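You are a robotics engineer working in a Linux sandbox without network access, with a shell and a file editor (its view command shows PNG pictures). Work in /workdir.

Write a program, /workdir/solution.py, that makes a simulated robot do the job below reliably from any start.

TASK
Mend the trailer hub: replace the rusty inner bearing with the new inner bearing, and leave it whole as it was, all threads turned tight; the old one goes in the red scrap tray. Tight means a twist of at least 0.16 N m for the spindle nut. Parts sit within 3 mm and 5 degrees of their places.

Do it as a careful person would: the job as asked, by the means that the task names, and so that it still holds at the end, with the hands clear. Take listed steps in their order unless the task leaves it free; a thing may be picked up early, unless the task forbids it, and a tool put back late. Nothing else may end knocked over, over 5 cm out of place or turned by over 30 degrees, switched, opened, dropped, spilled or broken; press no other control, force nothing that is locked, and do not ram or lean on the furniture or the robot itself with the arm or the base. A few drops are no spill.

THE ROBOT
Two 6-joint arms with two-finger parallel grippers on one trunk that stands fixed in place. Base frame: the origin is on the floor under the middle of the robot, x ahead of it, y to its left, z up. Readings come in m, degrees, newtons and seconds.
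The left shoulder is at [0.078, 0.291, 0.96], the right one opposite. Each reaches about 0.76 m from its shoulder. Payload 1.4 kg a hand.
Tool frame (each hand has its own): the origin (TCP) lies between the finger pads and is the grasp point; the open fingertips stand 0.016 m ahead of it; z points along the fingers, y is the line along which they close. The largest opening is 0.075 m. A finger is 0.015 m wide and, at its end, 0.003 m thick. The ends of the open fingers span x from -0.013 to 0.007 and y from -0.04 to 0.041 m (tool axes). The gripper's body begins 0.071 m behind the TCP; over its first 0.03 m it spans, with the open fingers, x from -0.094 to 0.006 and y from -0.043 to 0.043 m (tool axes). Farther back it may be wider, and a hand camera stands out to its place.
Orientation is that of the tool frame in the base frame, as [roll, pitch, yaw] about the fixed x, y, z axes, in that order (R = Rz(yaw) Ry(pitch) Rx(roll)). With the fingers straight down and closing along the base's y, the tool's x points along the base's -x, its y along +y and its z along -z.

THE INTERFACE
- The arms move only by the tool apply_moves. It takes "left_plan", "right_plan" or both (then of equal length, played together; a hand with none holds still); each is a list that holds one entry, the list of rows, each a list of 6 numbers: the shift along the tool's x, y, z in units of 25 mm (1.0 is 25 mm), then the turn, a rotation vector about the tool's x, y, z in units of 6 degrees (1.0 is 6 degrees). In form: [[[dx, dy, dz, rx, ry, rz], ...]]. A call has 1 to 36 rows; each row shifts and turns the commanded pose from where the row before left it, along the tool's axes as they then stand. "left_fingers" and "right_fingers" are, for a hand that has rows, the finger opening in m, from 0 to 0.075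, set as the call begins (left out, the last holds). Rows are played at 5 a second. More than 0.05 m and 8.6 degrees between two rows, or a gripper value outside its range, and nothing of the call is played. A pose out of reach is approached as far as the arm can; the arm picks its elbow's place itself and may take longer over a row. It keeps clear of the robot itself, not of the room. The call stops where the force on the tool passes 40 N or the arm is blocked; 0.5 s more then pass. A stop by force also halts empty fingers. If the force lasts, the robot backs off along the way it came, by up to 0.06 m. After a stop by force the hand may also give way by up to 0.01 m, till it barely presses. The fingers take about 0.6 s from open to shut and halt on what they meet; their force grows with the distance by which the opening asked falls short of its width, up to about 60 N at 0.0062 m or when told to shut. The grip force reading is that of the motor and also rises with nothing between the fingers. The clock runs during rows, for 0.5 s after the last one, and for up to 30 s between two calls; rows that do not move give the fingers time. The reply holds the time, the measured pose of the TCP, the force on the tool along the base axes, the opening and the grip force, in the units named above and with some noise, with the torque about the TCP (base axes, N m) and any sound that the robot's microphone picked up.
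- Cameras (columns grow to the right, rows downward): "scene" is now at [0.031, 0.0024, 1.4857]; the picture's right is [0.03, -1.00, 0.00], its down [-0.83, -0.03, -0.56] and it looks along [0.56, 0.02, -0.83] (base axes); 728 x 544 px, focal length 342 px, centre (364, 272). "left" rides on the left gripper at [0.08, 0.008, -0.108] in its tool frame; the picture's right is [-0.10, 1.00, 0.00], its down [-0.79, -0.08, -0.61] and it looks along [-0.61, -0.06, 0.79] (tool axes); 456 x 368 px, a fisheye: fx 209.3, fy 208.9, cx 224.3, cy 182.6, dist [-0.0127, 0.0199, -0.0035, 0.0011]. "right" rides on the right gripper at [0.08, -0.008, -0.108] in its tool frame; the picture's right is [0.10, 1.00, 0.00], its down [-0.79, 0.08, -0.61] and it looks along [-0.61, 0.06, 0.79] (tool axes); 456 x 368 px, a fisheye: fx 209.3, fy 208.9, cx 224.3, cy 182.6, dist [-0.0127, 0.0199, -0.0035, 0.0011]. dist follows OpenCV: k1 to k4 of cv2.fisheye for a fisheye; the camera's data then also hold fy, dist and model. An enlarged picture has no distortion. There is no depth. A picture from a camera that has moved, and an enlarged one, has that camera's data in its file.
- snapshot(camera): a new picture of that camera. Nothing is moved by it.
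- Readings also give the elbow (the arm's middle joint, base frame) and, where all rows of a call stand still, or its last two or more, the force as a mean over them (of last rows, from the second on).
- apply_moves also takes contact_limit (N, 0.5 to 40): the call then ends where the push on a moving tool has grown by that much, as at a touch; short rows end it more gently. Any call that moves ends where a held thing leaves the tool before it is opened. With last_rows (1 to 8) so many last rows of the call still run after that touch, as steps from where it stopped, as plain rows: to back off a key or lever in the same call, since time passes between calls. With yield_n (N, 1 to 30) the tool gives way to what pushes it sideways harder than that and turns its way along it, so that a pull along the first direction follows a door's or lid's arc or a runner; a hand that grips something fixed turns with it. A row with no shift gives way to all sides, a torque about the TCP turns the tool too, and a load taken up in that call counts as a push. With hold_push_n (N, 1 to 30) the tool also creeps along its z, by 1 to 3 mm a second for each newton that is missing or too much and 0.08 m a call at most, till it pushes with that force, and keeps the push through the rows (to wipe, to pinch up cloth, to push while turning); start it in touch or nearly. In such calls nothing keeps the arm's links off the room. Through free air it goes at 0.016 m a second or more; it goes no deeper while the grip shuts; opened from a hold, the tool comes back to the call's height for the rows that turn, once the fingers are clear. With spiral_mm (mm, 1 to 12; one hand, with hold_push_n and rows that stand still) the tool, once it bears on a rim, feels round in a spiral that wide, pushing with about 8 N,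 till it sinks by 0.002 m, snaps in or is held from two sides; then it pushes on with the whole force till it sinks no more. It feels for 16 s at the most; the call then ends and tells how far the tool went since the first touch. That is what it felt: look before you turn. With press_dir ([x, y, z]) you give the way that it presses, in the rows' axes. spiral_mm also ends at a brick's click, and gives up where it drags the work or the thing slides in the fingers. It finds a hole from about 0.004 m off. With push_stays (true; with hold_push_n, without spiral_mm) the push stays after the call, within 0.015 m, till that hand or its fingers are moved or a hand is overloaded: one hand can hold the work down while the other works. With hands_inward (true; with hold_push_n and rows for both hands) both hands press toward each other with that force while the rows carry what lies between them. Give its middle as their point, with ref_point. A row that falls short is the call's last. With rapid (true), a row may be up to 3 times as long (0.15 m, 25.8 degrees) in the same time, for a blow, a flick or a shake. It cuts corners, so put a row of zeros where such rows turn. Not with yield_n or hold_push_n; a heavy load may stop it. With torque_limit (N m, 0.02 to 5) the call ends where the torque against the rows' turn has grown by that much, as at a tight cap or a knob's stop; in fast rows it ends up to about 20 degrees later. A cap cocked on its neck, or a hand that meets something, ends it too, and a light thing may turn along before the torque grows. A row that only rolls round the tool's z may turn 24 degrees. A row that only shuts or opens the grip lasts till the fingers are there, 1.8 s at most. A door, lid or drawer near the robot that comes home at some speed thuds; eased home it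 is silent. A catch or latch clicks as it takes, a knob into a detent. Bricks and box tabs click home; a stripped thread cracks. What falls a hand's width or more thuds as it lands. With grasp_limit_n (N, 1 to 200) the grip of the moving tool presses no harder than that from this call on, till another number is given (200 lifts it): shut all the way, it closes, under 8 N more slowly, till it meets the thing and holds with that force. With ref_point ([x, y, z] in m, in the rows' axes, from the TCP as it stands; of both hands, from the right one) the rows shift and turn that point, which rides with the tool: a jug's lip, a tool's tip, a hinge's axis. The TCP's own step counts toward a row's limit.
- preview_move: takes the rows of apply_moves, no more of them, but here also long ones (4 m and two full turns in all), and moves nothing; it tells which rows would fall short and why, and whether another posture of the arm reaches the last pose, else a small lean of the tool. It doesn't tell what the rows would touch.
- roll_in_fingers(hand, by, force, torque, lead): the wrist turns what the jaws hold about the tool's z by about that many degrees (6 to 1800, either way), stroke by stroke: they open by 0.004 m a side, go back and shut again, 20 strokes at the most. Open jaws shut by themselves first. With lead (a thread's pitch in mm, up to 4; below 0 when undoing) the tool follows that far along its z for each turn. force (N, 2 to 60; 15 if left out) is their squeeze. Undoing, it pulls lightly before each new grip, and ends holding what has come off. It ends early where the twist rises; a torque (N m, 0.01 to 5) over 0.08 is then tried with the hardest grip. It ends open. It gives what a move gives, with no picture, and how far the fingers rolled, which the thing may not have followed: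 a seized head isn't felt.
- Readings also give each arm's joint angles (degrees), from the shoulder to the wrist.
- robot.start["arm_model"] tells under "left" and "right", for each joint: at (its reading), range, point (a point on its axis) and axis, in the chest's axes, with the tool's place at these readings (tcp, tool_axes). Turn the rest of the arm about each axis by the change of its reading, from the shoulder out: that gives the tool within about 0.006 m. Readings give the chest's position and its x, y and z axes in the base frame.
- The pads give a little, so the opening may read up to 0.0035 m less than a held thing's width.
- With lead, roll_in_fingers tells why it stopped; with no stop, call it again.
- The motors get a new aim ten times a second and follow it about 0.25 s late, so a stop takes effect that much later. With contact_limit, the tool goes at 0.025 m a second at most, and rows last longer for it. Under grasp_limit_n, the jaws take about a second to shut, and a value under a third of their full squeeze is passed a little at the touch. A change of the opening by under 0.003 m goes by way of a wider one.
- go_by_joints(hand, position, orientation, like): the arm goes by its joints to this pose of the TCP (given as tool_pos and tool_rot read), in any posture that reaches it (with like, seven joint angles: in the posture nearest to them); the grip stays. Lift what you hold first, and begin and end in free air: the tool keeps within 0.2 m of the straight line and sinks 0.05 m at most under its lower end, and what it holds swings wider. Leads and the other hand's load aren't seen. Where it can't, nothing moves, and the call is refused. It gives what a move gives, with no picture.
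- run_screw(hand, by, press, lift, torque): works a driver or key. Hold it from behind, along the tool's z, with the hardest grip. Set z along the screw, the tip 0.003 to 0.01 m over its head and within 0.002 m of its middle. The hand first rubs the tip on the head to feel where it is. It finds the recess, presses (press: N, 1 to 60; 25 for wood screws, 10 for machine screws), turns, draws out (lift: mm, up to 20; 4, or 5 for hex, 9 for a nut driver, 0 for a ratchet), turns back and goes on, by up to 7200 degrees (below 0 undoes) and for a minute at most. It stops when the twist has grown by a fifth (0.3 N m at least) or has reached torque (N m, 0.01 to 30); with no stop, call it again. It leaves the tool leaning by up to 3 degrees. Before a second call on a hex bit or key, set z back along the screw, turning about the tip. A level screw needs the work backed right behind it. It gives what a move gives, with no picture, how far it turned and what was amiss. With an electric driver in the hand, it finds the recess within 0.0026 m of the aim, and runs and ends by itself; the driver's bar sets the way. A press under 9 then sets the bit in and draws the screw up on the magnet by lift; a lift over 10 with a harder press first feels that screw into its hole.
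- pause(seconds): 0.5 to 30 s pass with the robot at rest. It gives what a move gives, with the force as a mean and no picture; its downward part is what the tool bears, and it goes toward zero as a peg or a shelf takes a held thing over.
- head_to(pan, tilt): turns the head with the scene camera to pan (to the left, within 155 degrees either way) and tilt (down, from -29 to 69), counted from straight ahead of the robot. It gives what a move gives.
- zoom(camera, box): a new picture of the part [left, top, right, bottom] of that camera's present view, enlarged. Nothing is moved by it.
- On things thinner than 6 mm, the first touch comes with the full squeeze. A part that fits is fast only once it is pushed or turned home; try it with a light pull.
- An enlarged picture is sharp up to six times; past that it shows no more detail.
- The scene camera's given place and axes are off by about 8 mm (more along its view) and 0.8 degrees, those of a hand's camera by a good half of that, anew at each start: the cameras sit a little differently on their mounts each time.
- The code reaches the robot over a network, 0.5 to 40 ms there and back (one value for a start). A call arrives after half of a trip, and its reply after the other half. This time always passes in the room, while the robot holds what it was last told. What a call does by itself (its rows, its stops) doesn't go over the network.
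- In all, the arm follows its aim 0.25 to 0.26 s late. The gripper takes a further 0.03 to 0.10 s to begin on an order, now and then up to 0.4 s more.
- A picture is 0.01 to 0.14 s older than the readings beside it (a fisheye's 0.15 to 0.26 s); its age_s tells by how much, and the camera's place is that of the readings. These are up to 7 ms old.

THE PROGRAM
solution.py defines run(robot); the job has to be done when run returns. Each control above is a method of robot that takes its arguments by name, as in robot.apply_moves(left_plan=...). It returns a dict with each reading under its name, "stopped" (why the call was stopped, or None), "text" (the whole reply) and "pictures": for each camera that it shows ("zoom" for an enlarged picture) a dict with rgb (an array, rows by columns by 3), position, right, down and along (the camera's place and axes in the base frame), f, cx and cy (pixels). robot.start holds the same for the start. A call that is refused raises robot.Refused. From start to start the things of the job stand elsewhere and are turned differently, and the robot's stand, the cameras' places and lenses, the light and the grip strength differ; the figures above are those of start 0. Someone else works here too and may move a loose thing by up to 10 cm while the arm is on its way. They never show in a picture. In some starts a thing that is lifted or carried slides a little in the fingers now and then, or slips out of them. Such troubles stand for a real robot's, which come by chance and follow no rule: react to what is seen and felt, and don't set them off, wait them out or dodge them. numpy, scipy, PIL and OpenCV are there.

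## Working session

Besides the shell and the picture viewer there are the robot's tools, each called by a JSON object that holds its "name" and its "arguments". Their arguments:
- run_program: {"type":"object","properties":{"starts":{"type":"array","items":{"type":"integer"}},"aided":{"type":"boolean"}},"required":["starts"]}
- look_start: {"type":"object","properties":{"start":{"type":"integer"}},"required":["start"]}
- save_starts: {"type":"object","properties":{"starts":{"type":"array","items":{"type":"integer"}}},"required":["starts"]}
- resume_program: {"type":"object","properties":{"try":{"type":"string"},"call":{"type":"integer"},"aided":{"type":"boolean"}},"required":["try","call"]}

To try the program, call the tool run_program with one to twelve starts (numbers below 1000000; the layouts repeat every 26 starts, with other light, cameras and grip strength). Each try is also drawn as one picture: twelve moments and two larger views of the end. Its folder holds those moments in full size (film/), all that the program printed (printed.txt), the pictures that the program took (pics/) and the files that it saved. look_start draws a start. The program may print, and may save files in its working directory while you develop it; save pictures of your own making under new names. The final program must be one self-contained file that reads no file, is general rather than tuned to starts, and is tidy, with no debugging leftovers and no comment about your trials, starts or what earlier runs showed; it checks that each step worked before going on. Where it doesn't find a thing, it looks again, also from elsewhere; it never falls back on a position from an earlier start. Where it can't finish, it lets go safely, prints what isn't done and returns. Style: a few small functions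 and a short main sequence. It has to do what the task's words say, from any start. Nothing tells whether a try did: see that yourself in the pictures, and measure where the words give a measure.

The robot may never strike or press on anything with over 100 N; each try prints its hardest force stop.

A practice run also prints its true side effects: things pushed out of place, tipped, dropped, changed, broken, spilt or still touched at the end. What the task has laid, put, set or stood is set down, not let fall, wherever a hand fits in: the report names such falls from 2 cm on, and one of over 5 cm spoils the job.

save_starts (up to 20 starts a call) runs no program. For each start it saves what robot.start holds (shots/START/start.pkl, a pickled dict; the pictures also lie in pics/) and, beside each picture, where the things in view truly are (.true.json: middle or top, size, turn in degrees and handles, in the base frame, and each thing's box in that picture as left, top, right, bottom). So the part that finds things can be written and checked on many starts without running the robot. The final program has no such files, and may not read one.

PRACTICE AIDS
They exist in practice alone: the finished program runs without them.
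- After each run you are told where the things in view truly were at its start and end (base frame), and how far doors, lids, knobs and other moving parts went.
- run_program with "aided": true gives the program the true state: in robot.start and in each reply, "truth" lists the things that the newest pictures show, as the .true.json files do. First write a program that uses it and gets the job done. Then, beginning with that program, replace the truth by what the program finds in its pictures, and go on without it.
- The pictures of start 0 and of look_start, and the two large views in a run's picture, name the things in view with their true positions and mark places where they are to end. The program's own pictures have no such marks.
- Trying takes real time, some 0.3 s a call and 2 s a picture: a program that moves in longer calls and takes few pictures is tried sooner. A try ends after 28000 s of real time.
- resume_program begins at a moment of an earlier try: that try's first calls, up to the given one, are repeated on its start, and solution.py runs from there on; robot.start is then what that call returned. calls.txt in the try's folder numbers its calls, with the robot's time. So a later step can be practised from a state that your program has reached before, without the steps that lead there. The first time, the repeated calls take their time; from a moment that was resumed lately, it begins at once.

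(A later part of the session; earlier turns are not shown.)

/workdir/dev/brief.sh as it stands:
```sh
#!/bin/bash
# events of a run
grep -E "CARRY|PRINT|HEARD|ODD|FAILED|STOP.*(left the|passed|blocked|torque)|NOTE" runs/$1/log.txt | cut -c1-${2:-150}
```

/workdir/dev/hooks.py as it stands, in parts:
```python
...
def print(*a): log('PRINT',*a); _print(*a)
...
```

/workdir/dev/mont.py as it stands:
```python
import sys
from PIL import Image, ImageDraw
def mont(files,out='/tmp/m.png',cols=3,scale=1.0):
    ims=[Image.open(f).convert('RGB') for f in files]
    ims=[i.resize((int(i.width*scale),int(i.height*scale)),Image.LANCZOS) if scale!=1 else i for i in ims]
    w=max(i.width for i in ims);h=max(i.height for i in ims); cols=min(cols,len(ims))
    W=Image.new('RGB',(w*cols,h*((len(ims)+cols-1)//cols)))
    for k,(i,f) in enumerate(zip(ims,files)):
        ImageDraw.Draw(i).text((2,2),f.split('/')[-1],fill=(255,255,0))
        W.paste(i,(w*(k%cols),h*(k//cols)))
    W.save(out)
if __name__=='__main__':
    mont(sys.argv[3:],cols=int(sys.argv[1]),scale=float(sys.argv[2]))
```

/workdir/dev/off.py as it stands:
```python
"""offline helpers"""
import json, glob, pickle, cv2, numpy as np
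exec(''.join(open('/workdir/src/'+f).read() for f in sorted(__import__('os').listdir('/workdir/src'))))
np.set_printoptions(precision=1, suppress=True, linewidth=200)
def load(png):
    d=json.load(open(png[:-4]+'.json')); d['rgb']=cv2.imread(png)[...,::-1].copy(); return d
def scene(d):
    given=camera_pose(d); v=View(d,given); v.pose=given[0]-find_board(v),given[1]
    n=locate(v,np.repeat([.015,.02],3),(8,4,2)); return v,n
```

```bash
cd /workdir; for s in 27 31 34 45; do echo "-- $s"; dev/brief.sh 026_start$s 130 | sed 's/t\[[^]]*\]//g'; done
```

```text
-- 27
  10.1 === CARRY dust cap [0. 0. 120.] y-23  -> [-35. 275. 53.] y15  lean 17 previews 2 call 17
  20.8  HEARD pop
  30.8 === CARRY nut lock [0. 0. 116.] y-23  -> [-130. 255. 12.] y15  lean 17 previews 2 call 51
  43.4  HEARD pop
 211.1 === CARRY spindle nut [0. 0. 110.] y-30  -> [-130. 180. 13.] y30  lean 17 previews 2 call 161
 227.7 === CARRY outer bearing and washer [0. 0. 90.] y-23  -> [-130. 100. 23.] y-15  lean 17 previews 2 call 189
 245.3 === CARRY hub [0. 0. 76.] y0  -> [0. 160. 53.] y0  lean 17 previews 2 call 217
 263.7 === CARRY rusty bearing [0. 0. 50.] y-23  -> [-82.6 -204.2 22. ] y-9  lean 17 previews 2 call 245
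 283.2 === CARRY new bearing [67.9 -199.4 17.6] y-38  -> [0. 0. 50.] y-23  lean 35 previews 8 call 280
 309.3 === CARRY hub [-2. 159.5 53.4] y0  -> [0. 0. 76.] y0  lean 17 previews 2 call 324
 339.8 === CARRY outer bearing and washer [-129.6 97.4 22.7] y-16  -> [0. 0. 90.] y-23  lean 17 previews 2 call
 360.7 === CARRY spindle nut [-130.9 178.6 13.5] y30  -> [0. 0. 110.] y-30  lean 17 previews 2 call 414
 528.8  STOP stopped in row 3 (left hand): the torque grew by the amount 
 529.6  STOP stopped in row 2 (left hand): the torque grew by the amount 
 530.6 === CARRY nut lock [-127.8 252.8 12.8] y15  -> [0. 0. 116.] y-23  lean 17 previews 2 call 518
 547.0  HEARD snap
 550.1 === CARRY dust cap [-35. 275.7 52.4] y15  -> [0. 0. 120.] y-23  lean 17 previews 2 call 551
 573.1  HEARD snap
-- 31
   8.8 === CARRY dust cap [0. 0. 120.] y-15  -> [-35. 275. 53.] y19  lean 17 previews 2 call 17
  19.4  HEARD pop
  29.3 === CARRY nut lock [0. 0. 116.] y-15  -> [-130. 255. 12.] y21  lean 17 previews 2 call 51
  38.0  HEARD pop
 189.3 === CARRY spindle nut [0. 0. 110.] y-30  -> [-130. 180. 13.] y30  lean 17 previews 2 call 142
 208.2 === CARRY outer bearing and washer [0. 0. 90.] y-15  -> [-130. 100. 23.] y-4  lean 17 previews 2 call 176
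 227.0 === CARRY hub [0. 0. 76.] y0  -> [0. 160. 53.] y0  lean 17 previews 2 call 210
 245.4 === CARRY rusty bearing [0. 0. 50.] y-15  -> [27. -213.9 22. ] y-35  lean 35 previews 14 call 253
 255.6 PRINT the rusty bearing slipped from the fingers
 261.1 PRINT Not finished: the left arm does not get there
-- 34
   9.5 PRINT Not finished: the hand camera does not find the fingers
-- 45
  10.6 === CARRY dust cap [0. 0. 120.] y-23  -> [-35. 275. 53.] y15  lean 17 previews 2 call 17
  19.1  HEARD pop
  30.4 === CARRY nut lock [0. 0. 116.] y-23  -> [-130. 255. 12.] y17  lean 17 previews 2 call 51
  38.9  HEARD pop
 191.3 === CARRY spindle nut [0. 0. 110.] y-30  -> [-130. 180. 13.] y-30  lean 17 previews 2 call 148
 208.6 === CARRY outer bearing and washer [0. 0. 90.] y-23  -> [-130. 100. 23.] y-15  lean 17 previews 2 call 179
 228.6 === CARRY hub [0. 0. 76.] y0  -> [0. 160. 53.] y0  lean 17 previews 2 call 216
 246.3 === CARRY rusty bearing [0. 0. 50.] y-23  -> [-106. -292. 22.] y-57  lean 26 previews 8 call 250
 267.7 === CARRY new bearing [12.3 -215.5 17.1] y-44  -> [0. 0. 50.] y-25  lean 26 previews 5 call 288
 294.3 === CARRY hub [-3.9 155.1 53.8] y-0  -> [0. 0. 76.] y0  lean 17 previews 2 call 335
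 324.0 === CARRY outer bearing and washer [-128.4 97.6 22.3] y-17  -> [0. 0. 90.] y-24  lean 17 previews 2 call
 345.7 === CARRY spindle nut [-127.5 175.2 11.8] y-29  -> [0. 0. 110.] y-30  lean 17 previews 2 call 429
 510.3  STOP stopped in row 3 (left hand): the torque grew by the amount 
 511.2  STOP stopped in row 2 (left hand): the torque grew by the amount 
 512.1 PRINT Not finished: the spindle nut jams before it is down
```

```bash
cd /workdir && awk '/CARRY rusty/{f=1} f' runs/026_start31/log.txt | cut -c1-140; tail -8 runs/026_start45/log.txt | cut -c1-140
```

```text
 245.4 === CARRY rusty bearing [0. 0. 50.] y-15 t[0. 0.] -> [27. -213.9 22. ] y-35 t[0. 0.] lean 35 previews 14 call 253
 248.5 #254 l 11r [0.8 -1.9 80.5] y-16 t[-0.1 0.2] lag [-1.1 -0.4 2.6] F [-0.7 0.4 0.6] Tz 0.01 w 0.0626 0.0 
 248.5  see rusty 0.48 [-1.2 0.1 50.7] y-15 t[-0. -0.1] | err [-0.2 0.1 0.7] y-90 t0 | look [-0.8 0.3 0.5] [0.7 -0.3 -0. ]
 249.6 #257 l 2r [-1.8 1. 60.8] y-15 t[0. -0.1] lag [-1.7 0.5 0.7] F [-1.8 -0.1 1.5] Tz 0.0 w 0.0626 0.1 
 249.6  see rusty 0.48 [-0.8 -0.2 51.9] y-15 t[-0.3 -0.1] | err [0.2 -0.2 1.9] y-90 t0 | look [0.6 -0.6 1.1] [0.1 -0.2 -0.1]
 250.9 #260 l 3r [0.4 -0.7 52.3] y-15 t[-0.2 -0.2] lag [-0.5 0. 1.2] F [-0.7 -0.1 -0.2] Tz -0.01 w 0.0626 0.1 
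 250.9  see rusty 0.47 [-1.2 -0.3 50.8] y-15 t[-0.3 -0.1] | err [-0.2 -0.3 0.8] y-90 t0 | look [-0.6 0.8 -1. ] [0. 0. 0.1]
 252.5 #263 l 1r [0.1 -0.1 51.2] y-15 t[-0.1 -0.1] lag [-0.2 -0.2 1.2] F [-0.7 0.6 -0.4] Tz -0.03 w 0.044 52.3 {'grasp_limit_n': 60}
 254.0 #264 l 5r [-0. 0.3 62.1] y-15 t[0.1 -0. ] lag [-0.2 0.1 0.1] F [0.4 -0.7 -1.8] Tz -0.01 w 0.044 52.3 
 255.6 #265 l 5r [-17.9 5.3 120.5] y-15 t[5. -1.4] lag [0. 0. 0.] F [0.2 -0.7 -13.9] Tz -0.02 w 0.0181 52.1 
 255.6 PRINT the rusty bearing slipped from the fingers
 257.0 #266 l 2r [-2.5 0.9 148.1] y-15 t[0.7 -0. ] lag [15.4 -4.4 17. ] F [0.6 -1. -1.6] Tz -0.01 w 0.0627 0.0 
 257.0  see rusty 0.01 [-2.6 -3.3 48.1] y-0 t[0.6 0.7] | err [-2.6 -3.3 -1.9] y-91 t0 | look [0.7 -5.2 -2.1] [0. 0.3 0.3]
 261.1 #269 l 17r [-289.3 303.6 222.2] y0 t[-0.7 -0. ] lag [7. -1.3 -11.3] F [-0.6 -0.4 -1.3] Tz 0.0 w 0.0747 0.1 
 261.1 PRINT Not finished: the left arm does not get there
 509.4 #526 l 1r [-4.1 1.4 106.3] y31 t[1.9 -0.5] lag [-1.9 0.3 1. ] F [2.1 -0.8 0.9] Tz 0.06 w 0.0296 21.1 {'grasp_limit_n': 25}
 510.3  STOP stopped in row 3 (left hand): the torque grew by the amount 
 510.3 #527 l 17r [-6.5 0.9 105.6] y28 t[2.3 0.1] lag [0. 0. 0.] F [-4.4 1.4 0.6] Tz 0.07 w 0.0296 14.9 {'torque_limit': 0.3}
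 511.2  STOP stopped in row 2 (left hand): the torque grew by the amount 
 511.2 #528 l 17r [-6.8 0.7 105.9] y28 t[2. 0.5] lag [0. 0. 0.] F [-1.6 0.6 0. ] Tz 0.09 w 0.0296 21.8 {'torque_limit': 0.3}
 512.1 #529 l 1r [-5.6 -0.1 106.2] y28 t[2. 0.5] lag [-4.6 -2.6 3.2] F [-2.1 0.2 0. ] Tz 0.04 w 0.0476 0.1 
 512.1  see spind 0.31 [1.9 0.6 103.3] y33 t[0.1 0.1] | err [1.9 0.6 -0.2] y-90 t0 | look [2.7 -2.4 -1.4] [-0.7 -1.8 -0.5]
 512.1 PRINT Not finished: the spindle nut jams before it is down
```

```bash
cd /workdir && awk '/345.7 === CARRY spindle/{f=1} f' runs/026_start45/log.txt | grep -E "17r|5r|4r" | cut -c1-112 | head -48; grep -h "see hub" runs/026_start45/log.txt | cut -c1-100 | sed -n '1p;$p'; cat runs/026_start34/log.txt | cut -c1-140
```

```text
 354.0 #440 l 4r [-128.6 177.5 23.5] y-29 t[0.1 -0.3] lag [-2.7 0.5 0.2] F [0.8 0.1 -1.4] Tz 0.01 w 0.0289 58.5 
 370.3 #468 l 5r [-0.1 0.2 122.7] y0 t[0.2 -0.3] lag [-1.9 0.6 -0.7] F [0.1 -1.6 -0.2] Tz 0.03 w 0.048 0.1 
 371.9 #470 l 5r [-0.7 0.4 125.5] y-30 t[-0.1 -0. ] lag [-2.6 0.9 0.3] F [0.5 -0.9 0.5] Tz 0.04 w 0.048 0.0 
 373.4 #472 l 5r [0.7 -0.7 125.5] y-60 t[-0.1 0.2] lag [-1.9 0.2 1.3] F [-1.3 -0.2 -0.9] Tz -0.01 w 0.048 0.1 
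 375.0 #474 l 5r [-0.2 -0.2 124.1] y-90 t[-0.1 -0.3] lag [-2.2 0. 0.9] F [-0.2 -0.5 1.7] Tz 0.03 w 0.048 0.0 
 378.9 #476 l 17r [-3.7 1.2 126.5] y30 t[2.1 -0.7] lag [-1.9 0.2 1.3] F [-0.2 0.1 0. ] Tz -0.02 w 0.048 0.1 
 380.3 #477 l 4r [-4. 1.3 106.6] y31 t[2.2 -0.7] lag [-2.2 0.2 1.4] F [0.1 0.9 0. ] Tz -0.02 w 0.048 0.1 
 385.9 #479 l 17r [-0.2 0.2 103. ] y-90 t[0.4 -0.3] lag [-2.1 0.4 3.4] F [-3.8 1.1 2.7] Tz 0.04 w 0.0296 22.7 {'
 390.7 #481 l 17r [-5. 1. 105.] y30 t[2.3 -0.8] lag [-3.2 -0.1 -0.2] F [2.2 -0.4 0.7] Tz -0.01 w 0.0476 0.1 
 396.4 #483 l 17r [0. 1.2 103.2] y-90 t[0.3 -0.3] lag [-1.9 1.4 3.6] F [-5.6 2.1 2.4] Tz 0.09 w 0.0296 21.7 {'to
 401.2 #485 l 17r [-3.2 1.6 107.8] y30 t[2. -0.7] lag [-1.4 0.5 2.6] F [-1.6 0.8 -0.5] Tz -0.05 w 0.0476 0.1 
 406.8 #487 l 17r [-0.1 0.1 103.7] y-90 t[0. 0.1] lag [-2.1 0.3 4.1] F [-3.3 0.4 4.6] Tz 0.03 w 0.0296 23.5 {'to
 411.6 #489 l 17r [-3.7 0.9 106.6] y30 t[1.9 -0.6] lag [-2. -0.1 1.4] F [-2.2 2. -0.7] Tz -0.02 w 0.0476 0.1 
 417.3 #491 l 17r [0.1 0.6 103. ] y-90 t[0. -0.] lag [-1.9 0.8 3.4] F [-3.8 0.9 2.8] Tz 0.04 w 0.0296 23.2 {'tor
 422.1 #493 l 17r [-4.1 0.9 106.9] y30 t[1.9 -0.8] lag [-2.4 -0.1 1.7] F [-1.3 2.1 0.1] Tz -0.03 w 0.0476 0.1 
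 427.8 #495 l 17r [-0.2 1. 103.4] y-90 t[0.2 -0.1] lag [-2.1 1.2 3.8] F [-3.1 1. 5. ] Tz 0.04 w 0.0296 22.8 {'to
 432.6 #497 l 17r [-4.1 1.5 106.6] y30 t[2.2 -0.6] lag [-2.3 0.5 1.4] F [-2.2 1.9 -0.2] Tz 0.02 w 0.0476 0.0 
 438.2 #499 l 17r [-0.3 0.5 103.1] y-90 t[0.1 0.1] lag [-2.3 0.7 3.5] F [-3.1 1.4 5.7] Tz 0.04 w 0.0296 22.5 {'t
 443.3 #501 l 17r [-4.2 1.3 106.5] y30 t[2.1 -0.7] lag [-2.4 0.3 1.3] F [-1.6 2. 0.6] Tz 0.01 w 0.0476 0.0 
 448.9 #503 l 17r [-0.3 0.8 103.7] y-90 t[-0.1 -0. ] lag [-2.3 1. 4.1] F [-1.9 2.1 3.8] Tz 0.05 w 0.0296 22.5 {'
 453.7 #505 l 17r [-4.7 1.9 106.8] y30 t[2.4 -0.7] lag [-2.9 0.9 1.6] F [-2.3 0.8 -0.7] Tz -0.06 w 0.0476 0.1 
 459.4 #507 l 17r [-0. 0.8 103.9] y-90 t[0. -0.2] lag [-2. 1. 4.3] F [3. -0.9 6.6] Tz 0.05 w 0.0296 22.7 {'torqu
 464.6 #509 l 17r [-3.7 1. 106.7] y30 t[1.9 -0.7] lag [-2. -0. 1.5] F [-2.1 0.8 0.8] Tz -0.01 w 0.0476 0.2 
 470.2 #511 l 17r [-0. 0.9 103.4] y-89 t[0. -0.2] lag [-2. 1.1 3.8] F [-2.6 0.7 4.8] Tz 0.09 w 0.0296 22.5 {'tor
 475.0 #513 l 17r [-4.5 1. 106.8] y30 t[2. -0.6] lag [-2.8 -0. 1.6] F [-1.9 1.2 0. ] Tz -0.03 w 0.0476 0.2 
 480.9 #515 l 17r [-0.3 0.3 103.4] y-90 t[0.2 -0.1] lag [-2.2 0.5 3.8] F [-3.1 1.5 5.1] Tz 0.01 w 0.0296 22.2 {'
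 485.7 #517 l 17r [-3.9 1.8 106.2] y30 t[2.1 -0.5] lag [-2.1 0.8 1. ] F [-1. 1. -0.6] Tz 0.01 w 0.0476 0.1 
 491.3 #519 l 17r [-0.4 0.5 103.2] y-89 t[-0.1 -0.1] lag [-2.4 0.7 3.6] F [-1.8 1.6 3.9] Tz 0.04 w 0.0293 21.9 {
 496.2 #521 l 17r [-3.9 0.7 106.3] y30 t[2.4 -0.7] lag [-2.1 -0.3 1.1] F [-2. 1.6 0.2] Tz -0.02 w 0.0484 0.1 
 502.6 #523 l 17r [-0. 0.6 103.5] y-89 t[0.4 -0.1] lag [-2. 0.8 3.9] F [-4.5 0. 3.2] Tz 0.27 w 0.0296 22.3 {'tor
 507.4 #525 l 17r [-4.8 1.2 106.8] y31 t[1.9 -0.6] lag [-3. 0.2 1.6] F [-0.4 -0.2 0.1] Tz -0.01 w 0.0484 0.1 
 510.3 #527 l 17r [-6.5 0.9 105.6] y28 t[2.3 0.1] lag [0. 0. 0.] F [-4.4 1.4 0.6] Tz 0.07 w 0.0296 14.9 {'torque
 511.2 #528 l 17r [-6.8 0.7 105.9] y28 t[2. 0.5] lag [0. 0. 0.] F [-1.6 0.6 0. ] Tz 0.09 w 0.0296 21.8 {'torque_
 231.2  see hub 0.62 [-1.7 0.3 76.9] y0 t[0. 0.] | err [-0.7 0.3 0.9] y-90 t0 | look [-0.8 3.6 -1.4]
 324.0  see hub 0.41 [-1.7 0.2 77.4] y-0 t[0.1 0.1] | err [-0.7 0.2 1.4] y-67 t0 | look [0.3 -0.1 0.
   2.0 #1 l 7r [259.2 471.8 1003.2] y0 t[0.1 -0.1] lag [-0.7 1.8 3.2] F [-1.9 -2.3 -2.1] Tz 0.04 w 0.0751 0.1 
   3.7 #2 r 6r [302.5 -377.6 999.3] y-0 t[0.4 0.3] lag [2.7 2.5 -0.7] F [0.4 -0.2 -0.6] Tz -0.01 w 0.0751 0.0 
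   4.8  see new b 0.89 [10.5 -153. 16.8] y0 t[-0.7 0.3] | err [-0.5 -0. -1.2] y78 t0 | 
   4.8  see new b 0.30 [-170.8 -158.6 16.2] y0 t[0.1 -0. ] | err [-181.8 -5.6 -1.8] y78 t0 | 
   4.8  see new b 0.27 [-73.5 -62.5 31.2] y0 t[0.4 -0.2] | err [-84.5 90.5 13.2] y78 t0 | 
   4.8  see new b 0.30 [-158.1 -219.2 20.1] y-0 t[-0.9 -0.1] | err [-169.1 -66.2 2.1] y78 t0 | 
   4.8  see new b 0.87 [10.5 -153. 16.7] y0 t[-0.7 0.1] | err [-0.5 -0. -1.3] y78 t0 | 
   4.8  see new b 0.31 [-170.4 -158.1 16.1] y0 t[0.4 -0.3] | err [-181.4 -5.1 -1.9] y78 t0 | 
   4.8  see new b 0.29 [-156.9 -220.5 18.8] y0 t[-0.5 0.3] | err [-167.9 -67.5 0.8] y78 t0 | 
   4.8  see new b 0.31 [138.1 194. 10.5] y-0 t[1.1 0.7] | err [127.1 347. -7.5] y78 t0 | 
   4.8  see new b 0.31 [138.3 194.7 10.5] y-0 t[1. 0.3] | err [127.3 347.7 -7.5] y78 t0 | 
   4.8  see new b 0.29 [-74.8 50.9 33.2] y0 t[0.2 -0.2] | err [-85.8 203.9 15.2] y78 t0 | 
   4.8  see new b 0.30 [129.4 218.2 16.3] y-0 t[0.9 0.4] | err [118.4 371.2 -1.7] y78 t0 | 
   4.8  see new b 0.30 [136.8 222.9 7.4] y-0 t[0.6 0.2] | err [125.8 375.9 -10.6] y78 t0 | 
   8.5 #9 l 7r [-58.7 216.8 124.9] y-0 t[-0.3 0.4] lag [0.5 -1.3 -1.9] F [-2.9 -0.9 -0.9] Tz -0.02 w 0.0751 0.0 
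   8.5  look [11.8 3.6 -13.9] [0.2 1.6 2.5]
   9.5 #11 l 2r [-59.9 220.1 100.8] y0 t[0.4 -0.3] lag [0.6 -1.2 -1.1] F [2. 0.1 0. ] Tz -0.01 w 0.0751 0.1 
   9.5 PRINT Not finished: the hand camera does not find the fingers
```

```bash
cd /workdir && ls runs/026_start34/pics | grep png; python3 dev/mont.py 4 0.7 runs/026_start34/pics/01[1-9]*.png
```

```text
000_left.png
000_right.png
000_scene.png
004_scene.png
005_scene.png
006_zoom.png
007_zoom.png
008_zoom.png
010_left.png
012_left.png
013_zoom.png
014_zoom.png
```

View /tmp/m.png

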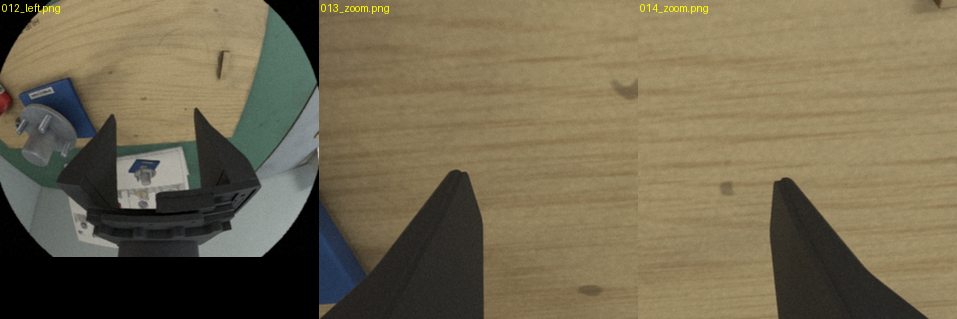

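```bash
cd /workdir && grep -h "see hub" runs/026_start45/log.txt | cut -c1-92; cat > /tmp/t.py <<'EOF'
exec(open('/workdir/dev/off.py').read())
for f in ['013','014']:
    d=load(f'runs/026_start34/pics/{f}_zoom.png')
    light = cv2.GaussianBlur(d['rgb'].max(2), (0, 0), 1)
    m=(light < np.percentile(light, [3, 60]).mean() + 5).astype(np.uint8)
    cv2.imwrite(f'/tmp/m{f}.png',m*255); print(np.percentile(light,[3,60]),light.shape,d['f'])
EOF
python3 /tmp/t.py; python3 dev/mont.py 2 0.6 /tmp/m013.png /tmp/m014.png
```

```text
 231.2  see hub 0.62 [-1.7 0.3 76.9] y0 t[0. 0.] | err [-0.7 0.3 0.9] y-90 t0 | look [-0.8 3
 232.4  see hub 0.56 [-1.3 0.2 76.9] y-0 t[-0.2 0.1] | err [-0.3 0.2 0.9] y-90 t0 | look [0.
 233.6  see hub 0.55 [-1.5 0.3 77. ] y-0 t[-0.3 0.1] | err [-0.5 0.3 1. ] y-90 t0 | look [-0
 238.4  see hub 0.50 [-1.7 -0.6 171.6] y-0 t[0.5 0. ] | err [0.3 0.4 0.6] y-90 t1 | look [-0
 241.4  see hub 0.57 [-3.6 156.8 79.6] y0 t[0.4 1. ] | err [0.4 0.8 0.6] y-90 t2 | look [-0.
 244.4  see hub 0.58 [-3.6 156.1 54.5] y-0 t[0.2 1.3] | err [0.4 0.1 0.5] y-90 t1 | look [0.
 246.3  see hub 0.62 [-3.9 155.1 53.8] y-0 t[-0.2 0.1] | err [0.1 0.1 0.8] y-90 t0 | look [-
 297.2  see hub 0.64 [-3.8 155.2 54.3] y-22 t[0.4 -0.1] | err [0.2 0.2 1.3] y-90 t0 | look [
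 298.7  see hub 0.50 [-3.6 154.6 53.8] y-21 t[0.3 -0.2] | err [0.4 -0.4 0.8] y-90 t0 | look 
 300.0  see hub 0.46 [-4.8 154.1 54.4] y-22 t[0.3 -0.1] | err [-0.8 -0.9 1.4] y-90 t0 | look
 300.9  see hub 0.49 [-3.8 154.2 54.9] y-22 t[0.3 -0. ] | err [0.2 -0.8 1.9] y-90 t0 | look 
 301.7  see hub 0.47 [-4.3 154.2 54.4] y-23 t[0.4 -0. ] | err [-0.3 -0.8 1.4] y-90 t0 | look
 302.6  see hub 0.48 [-3.8 154.1 53.8] y-23 t[0.4 -0.2] | err [0.2 -0.9 0.8] y-90 t0 | look 
 305.4  see hub 0.44 [-8.1 153.9 58.5] y-22 t[1.1 -0.2] | err [-0.1 -1.1 0.5] y-90 t1 | look
 308.4  see hub 0.37 [2.9 4.8 176.4] y-0 t[-1.6 -1.6] | err [-1.1 -0.2 1.4] y-69 t1 | look [
 309.4  see hub 0.40 [1.7 5.4 174.4] y-1 t[-0.4 -1.1] | err [-0.3 0.4 1.4] y-68 t1 | look [1
 310.4  see hub 0.36 [0.9 2.3 176.3] y-0 t[-4. -1.2] | err [-1.1 -0.7 0.3] y-67 t1 | look [-
 311.3  see hub 0.41 [-0.1 1.4 175. ] y-0 t[0.4 -1. ] | err [-1.1 0.4 0. ] y-67 t1 | look [-
 322.2  see hub 0.34 [-1.8 -0.6 77.7] y-0 t[-3.5 0.2] | err [-0.8 -0.6 1.7] y-67 t0 | look [
 324.0  see hub 0.41 [-1.7 0.2 77.4] y-0 t[0.1 0.1] | err [-0.7 0.2 1.4] y-67 t0 | look [0.3
[ 39. 139.] (456, 456) 1111.0
[ 41. 156.] (456, 456) 1094.7
```

View /tmp/m.png

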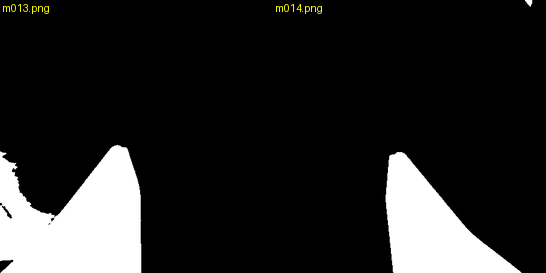

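```bash
cd /workdir && cat > solution.py <<'EOF'
def run(robot):
    base=set(robot.start)
    def show(tag,r): print(tag,r['left_tool_pos'],r['left_tool_rot'],r['stopped'],{k:v for k,v in r.items() if k not in base},'\n   ',[l for l in r['text'].split('\n') if not l.startswith(('left_','right_','chest','head'))])
    show('far',robot.apply_moves(left_plan=[[[-1.8,0,0,0,0,0]]*12]))
    show('still',robot.apply_moves(left_plan=[[[0,0,0,0,0,0]]*2]))
    show('back',robot.apply_moves(left_plan=[[[1,0,0,0,0,0]]*4]))
    print(robot.preview_move(left_plan=[[[-20,0,0,0,0,0]]]))
EOF
```

```text
(no output)
```

{"name": "run_program", "arguments": {"starts": [3], "aided": true}}

```text
start 3: the program ran to its end; ended at 3 s after 4 calls; force stops 0; side effects: none; picture: runs/027_start3/film.png
truly, at the start (base frame, m): new inner bearing middle [0.456, 0.008, 0.758], turned -29.0 degrees; four stud aluminum hub middle [0.54, 0.165, 0.805], turned -90.0 degrees; tall dust cap middle [0.54, 0.165, 0.843], turned -90.0 degrees; scrap top [0.435, -0.125, 0.753], turned -90.0 degrees; red scrap tray middle [0.435, -0.125, 0.761], turned -90.0 degrees; hub job board middle [0.505, 0.165, 0.748], turned -90.0 degrees; spindle stand middle [0.54, 0.165, 0.805], turned -90.0 degrees
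truly, at the end (base frame, m): new inner bearing middle [0.456, 0.008, 0.758], turned -29.0 degrees; four stud aluminum hub middle [0.54, 0.165, 0.805], turned -90.0 degrees; tall dust cap middle [0.54, 0.165, 0.843], turned -90.0 degrees; scrap top [0.435, -0.125, 0.753], turned -90.0 degrees; red scrap tray middle [0.435, -0.125, 0.761], turned -90.0 degrees; hub job board middle [0.505, 0.165, 0.748], turned -90.0 degrees; spindle stand middle [0.54, 0.165, 0.805], turned -90.0 degrees
far [0.3537, 0.2451, 1.0251] [-179.7, 0.4, 180.0] None {'left hand out of reach, approached as far as the arm can': 'row 2 (row 2: joint 4 at its end (1 is at the shoulder); short by 0.046 m and 0.0 degrees)', "left joints allow a turn about the tool's z of": [130.0, -110.0]} 
    ['t: 1.0', 'left hand out of reach, approached as far as the arm can: row 2 (row 2: joint 4 at its end (1 is at the shoulder); short by 0.046 m and 0.0 degrees)', "left joints allow a turn about the tool's z of: [130.0, -110.0]"]
still [0.3539, 0.245, 1.0252] [-179.7, 0.4, 180.0] None {'left_mean force': [-1.87, 0.28, -0.87], 'right_mean force': [-0.12, 0.02, 0.11], "left joints allow a turn about the tool's z of": [130.0, -110.0]} 
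    ['t: 1.9', "left joints allow a turn about the tool's z of: [130.0, -110.0]"]
back [0.2534, 0.2457, 1.0244] [-179.7, 0.1, 179.9] None {"left joints allow a turn about the tool's z of": [130.0, -100.0]} 
    ['t: 3.2', "left joints allow a turn about the tool's z of: [130.0, -100.0]"]
{'stopped': None, 'text': 'left hand would fall short: row 1 (row 1: joint 4 at its end (1 is at the shoulder); short by 0.39 m and 0.0 degrees; no clear posture reaches the last pose from here)', 'left hand would fall short': 'row 1 (row 1: joint 4 at its end (1 is at the shoulder); short by 0.39 m and 0.0 degrees; no clear posture reaches the last pose from here)', 'truth': [{'name': 'new inner bearing', 'centre': [0.456, 0.008, 0.758], 'size': [0.045, 0.045, 0.018], 'yaw': -29.0, 'tilt': 0, 'foot_top_z': [0.749, 0.767]}, {'name': 'four stud aluminum hub', 'centre': [0.54, 0.165, 0.805], 'size': [0.132, 0.132, 0.066], 'yaw': -90.0, 'tilt': 0, 'foot_top_z': [0.772, 0.838]}, {'name': 'tall dust cap', 'centre': [0.54, 0.165, 0.843], 'size': [0.055, 0.055, 0.054], 'yaw': -90.0, 'tilt': 0, 'foot_top_z': [0.816, 0.87]}, {'name': 'scrap', 'top': [0.435, -0.125, 0.753], 'size': [0.124, 0.094], 'yaw': -90.0}, {'name': 'red scrap tray', 'centre': [0.435, -0.125, 0.761], 'size': [0.13, 0.1, 0.025], 'yaw': -90.0, 'tilt': 0, 'foot_top_z': [0.749, 0.774]}, {'name': 'hub job board', 'centre': [0.505, 0.165, 0.748], 'size': [0.8, 0.33, 0.017], 'yaw': -90.0, 'tilt': 0, 'foot_top_z': [0.74, 0.757]}, {'name': 'spindle stand', 'centre': [0.54, 0.165, 0.805], 'size': [0.15, 0.15, 0.112], 'yaw': -90.0, 'tilt': 0, 'foot_top_z': [0.749, 0.861]}], 'pictures': {}}
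```

```bash
cd /workdir && cat dev/rec.py | head -30; cat > /tmp/t.py <<'EOF'
exec(open('/workdir/dev/off.py').read())
R=pickle.load(open('runs/026_start27/rec.pkl','rb'))
sel=[]
for name in ['dust cap','nut lock','spindle nut','outer bearing and washer','hub','new bearing']:
    c=[r for r in R if r['part']==name and r['kw'].get('spin') and np.linalg.norm(r['out'][0][0][:2])>.03 and r['data']['rgb'].shape[0]==r['data']['rgb'].shape[1]]
    sel.append(c[-1])
ims=[cv2.resize(r['data']['rgb'],(440,440))[...,::-1] for r in sel]
ims=[np.clip(255*(i/255.)**.7,0,255).astype(np.uint8) for i in ims]
cv2.imwrite('/tmp/m.png',np.vstack([np.hstack(ims[:3]),np.hstack(ims[3:])]))
EOF
python3 /tmp/t.py
```

```text
# python3 dev/rec.py RUN call1 call2 ...  -> /tmp/m.png : seek records with the fitted edges
import sys,pickle,glob,numpy as np,cv2
src=''.join(open(f).read() for f in sorted(glob.glob('/workdir/src/*.py'))); exec(src)
def load(run): return pickle.load(open(f'/workdir/runs/{run}/rec.pkl','rb'))
PARTS={p.name:p for p in make_parts().values()}
def draw(r,pose=None,scale=1.4,plain=False):
    v=View(r['data'],r['cam']); im=cv2.resize(r['data']['rgb'][...,::-1].copy(),None,fx=scale,fy=scale,interpolation=cv2.INTER_CUBIC)
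    if not plain:
        for p in v.pixels(placed(PARTS[r['part']].edges[:,0],pose or r['out'][0])): cv2.circle(im,(int(p[0]*scale*4),int(p[1]*scale*4)),3,(0,255,255),-1,cv2.LINE_AA,2)
    cv2.putText(im,f"{r['n']} {r['out'][1]:.2f}",(4,14),0,.5,(0,255,0)); return im
def sheet(ims,cols=3,size=(420,420)):
    ims=[cv2.resize(i,size) for i in ims]; ims+=[ims[0]*0]*(-len(ims)%cols)
    cv2.imwrite('/tmp/m.png',np.vstack([np.hstack(ims[i:i+cols]) for i in range(0,len(ims),cols)]))
if __name__=='__main__':
    R=load(sys.argv[1]); ims=[]
    for n in sys.argv[2:]:
        r=min(R,key=lambda r:abs(r['n']-int(n))); ims.append(draw(r))
    sheet(ims)
```

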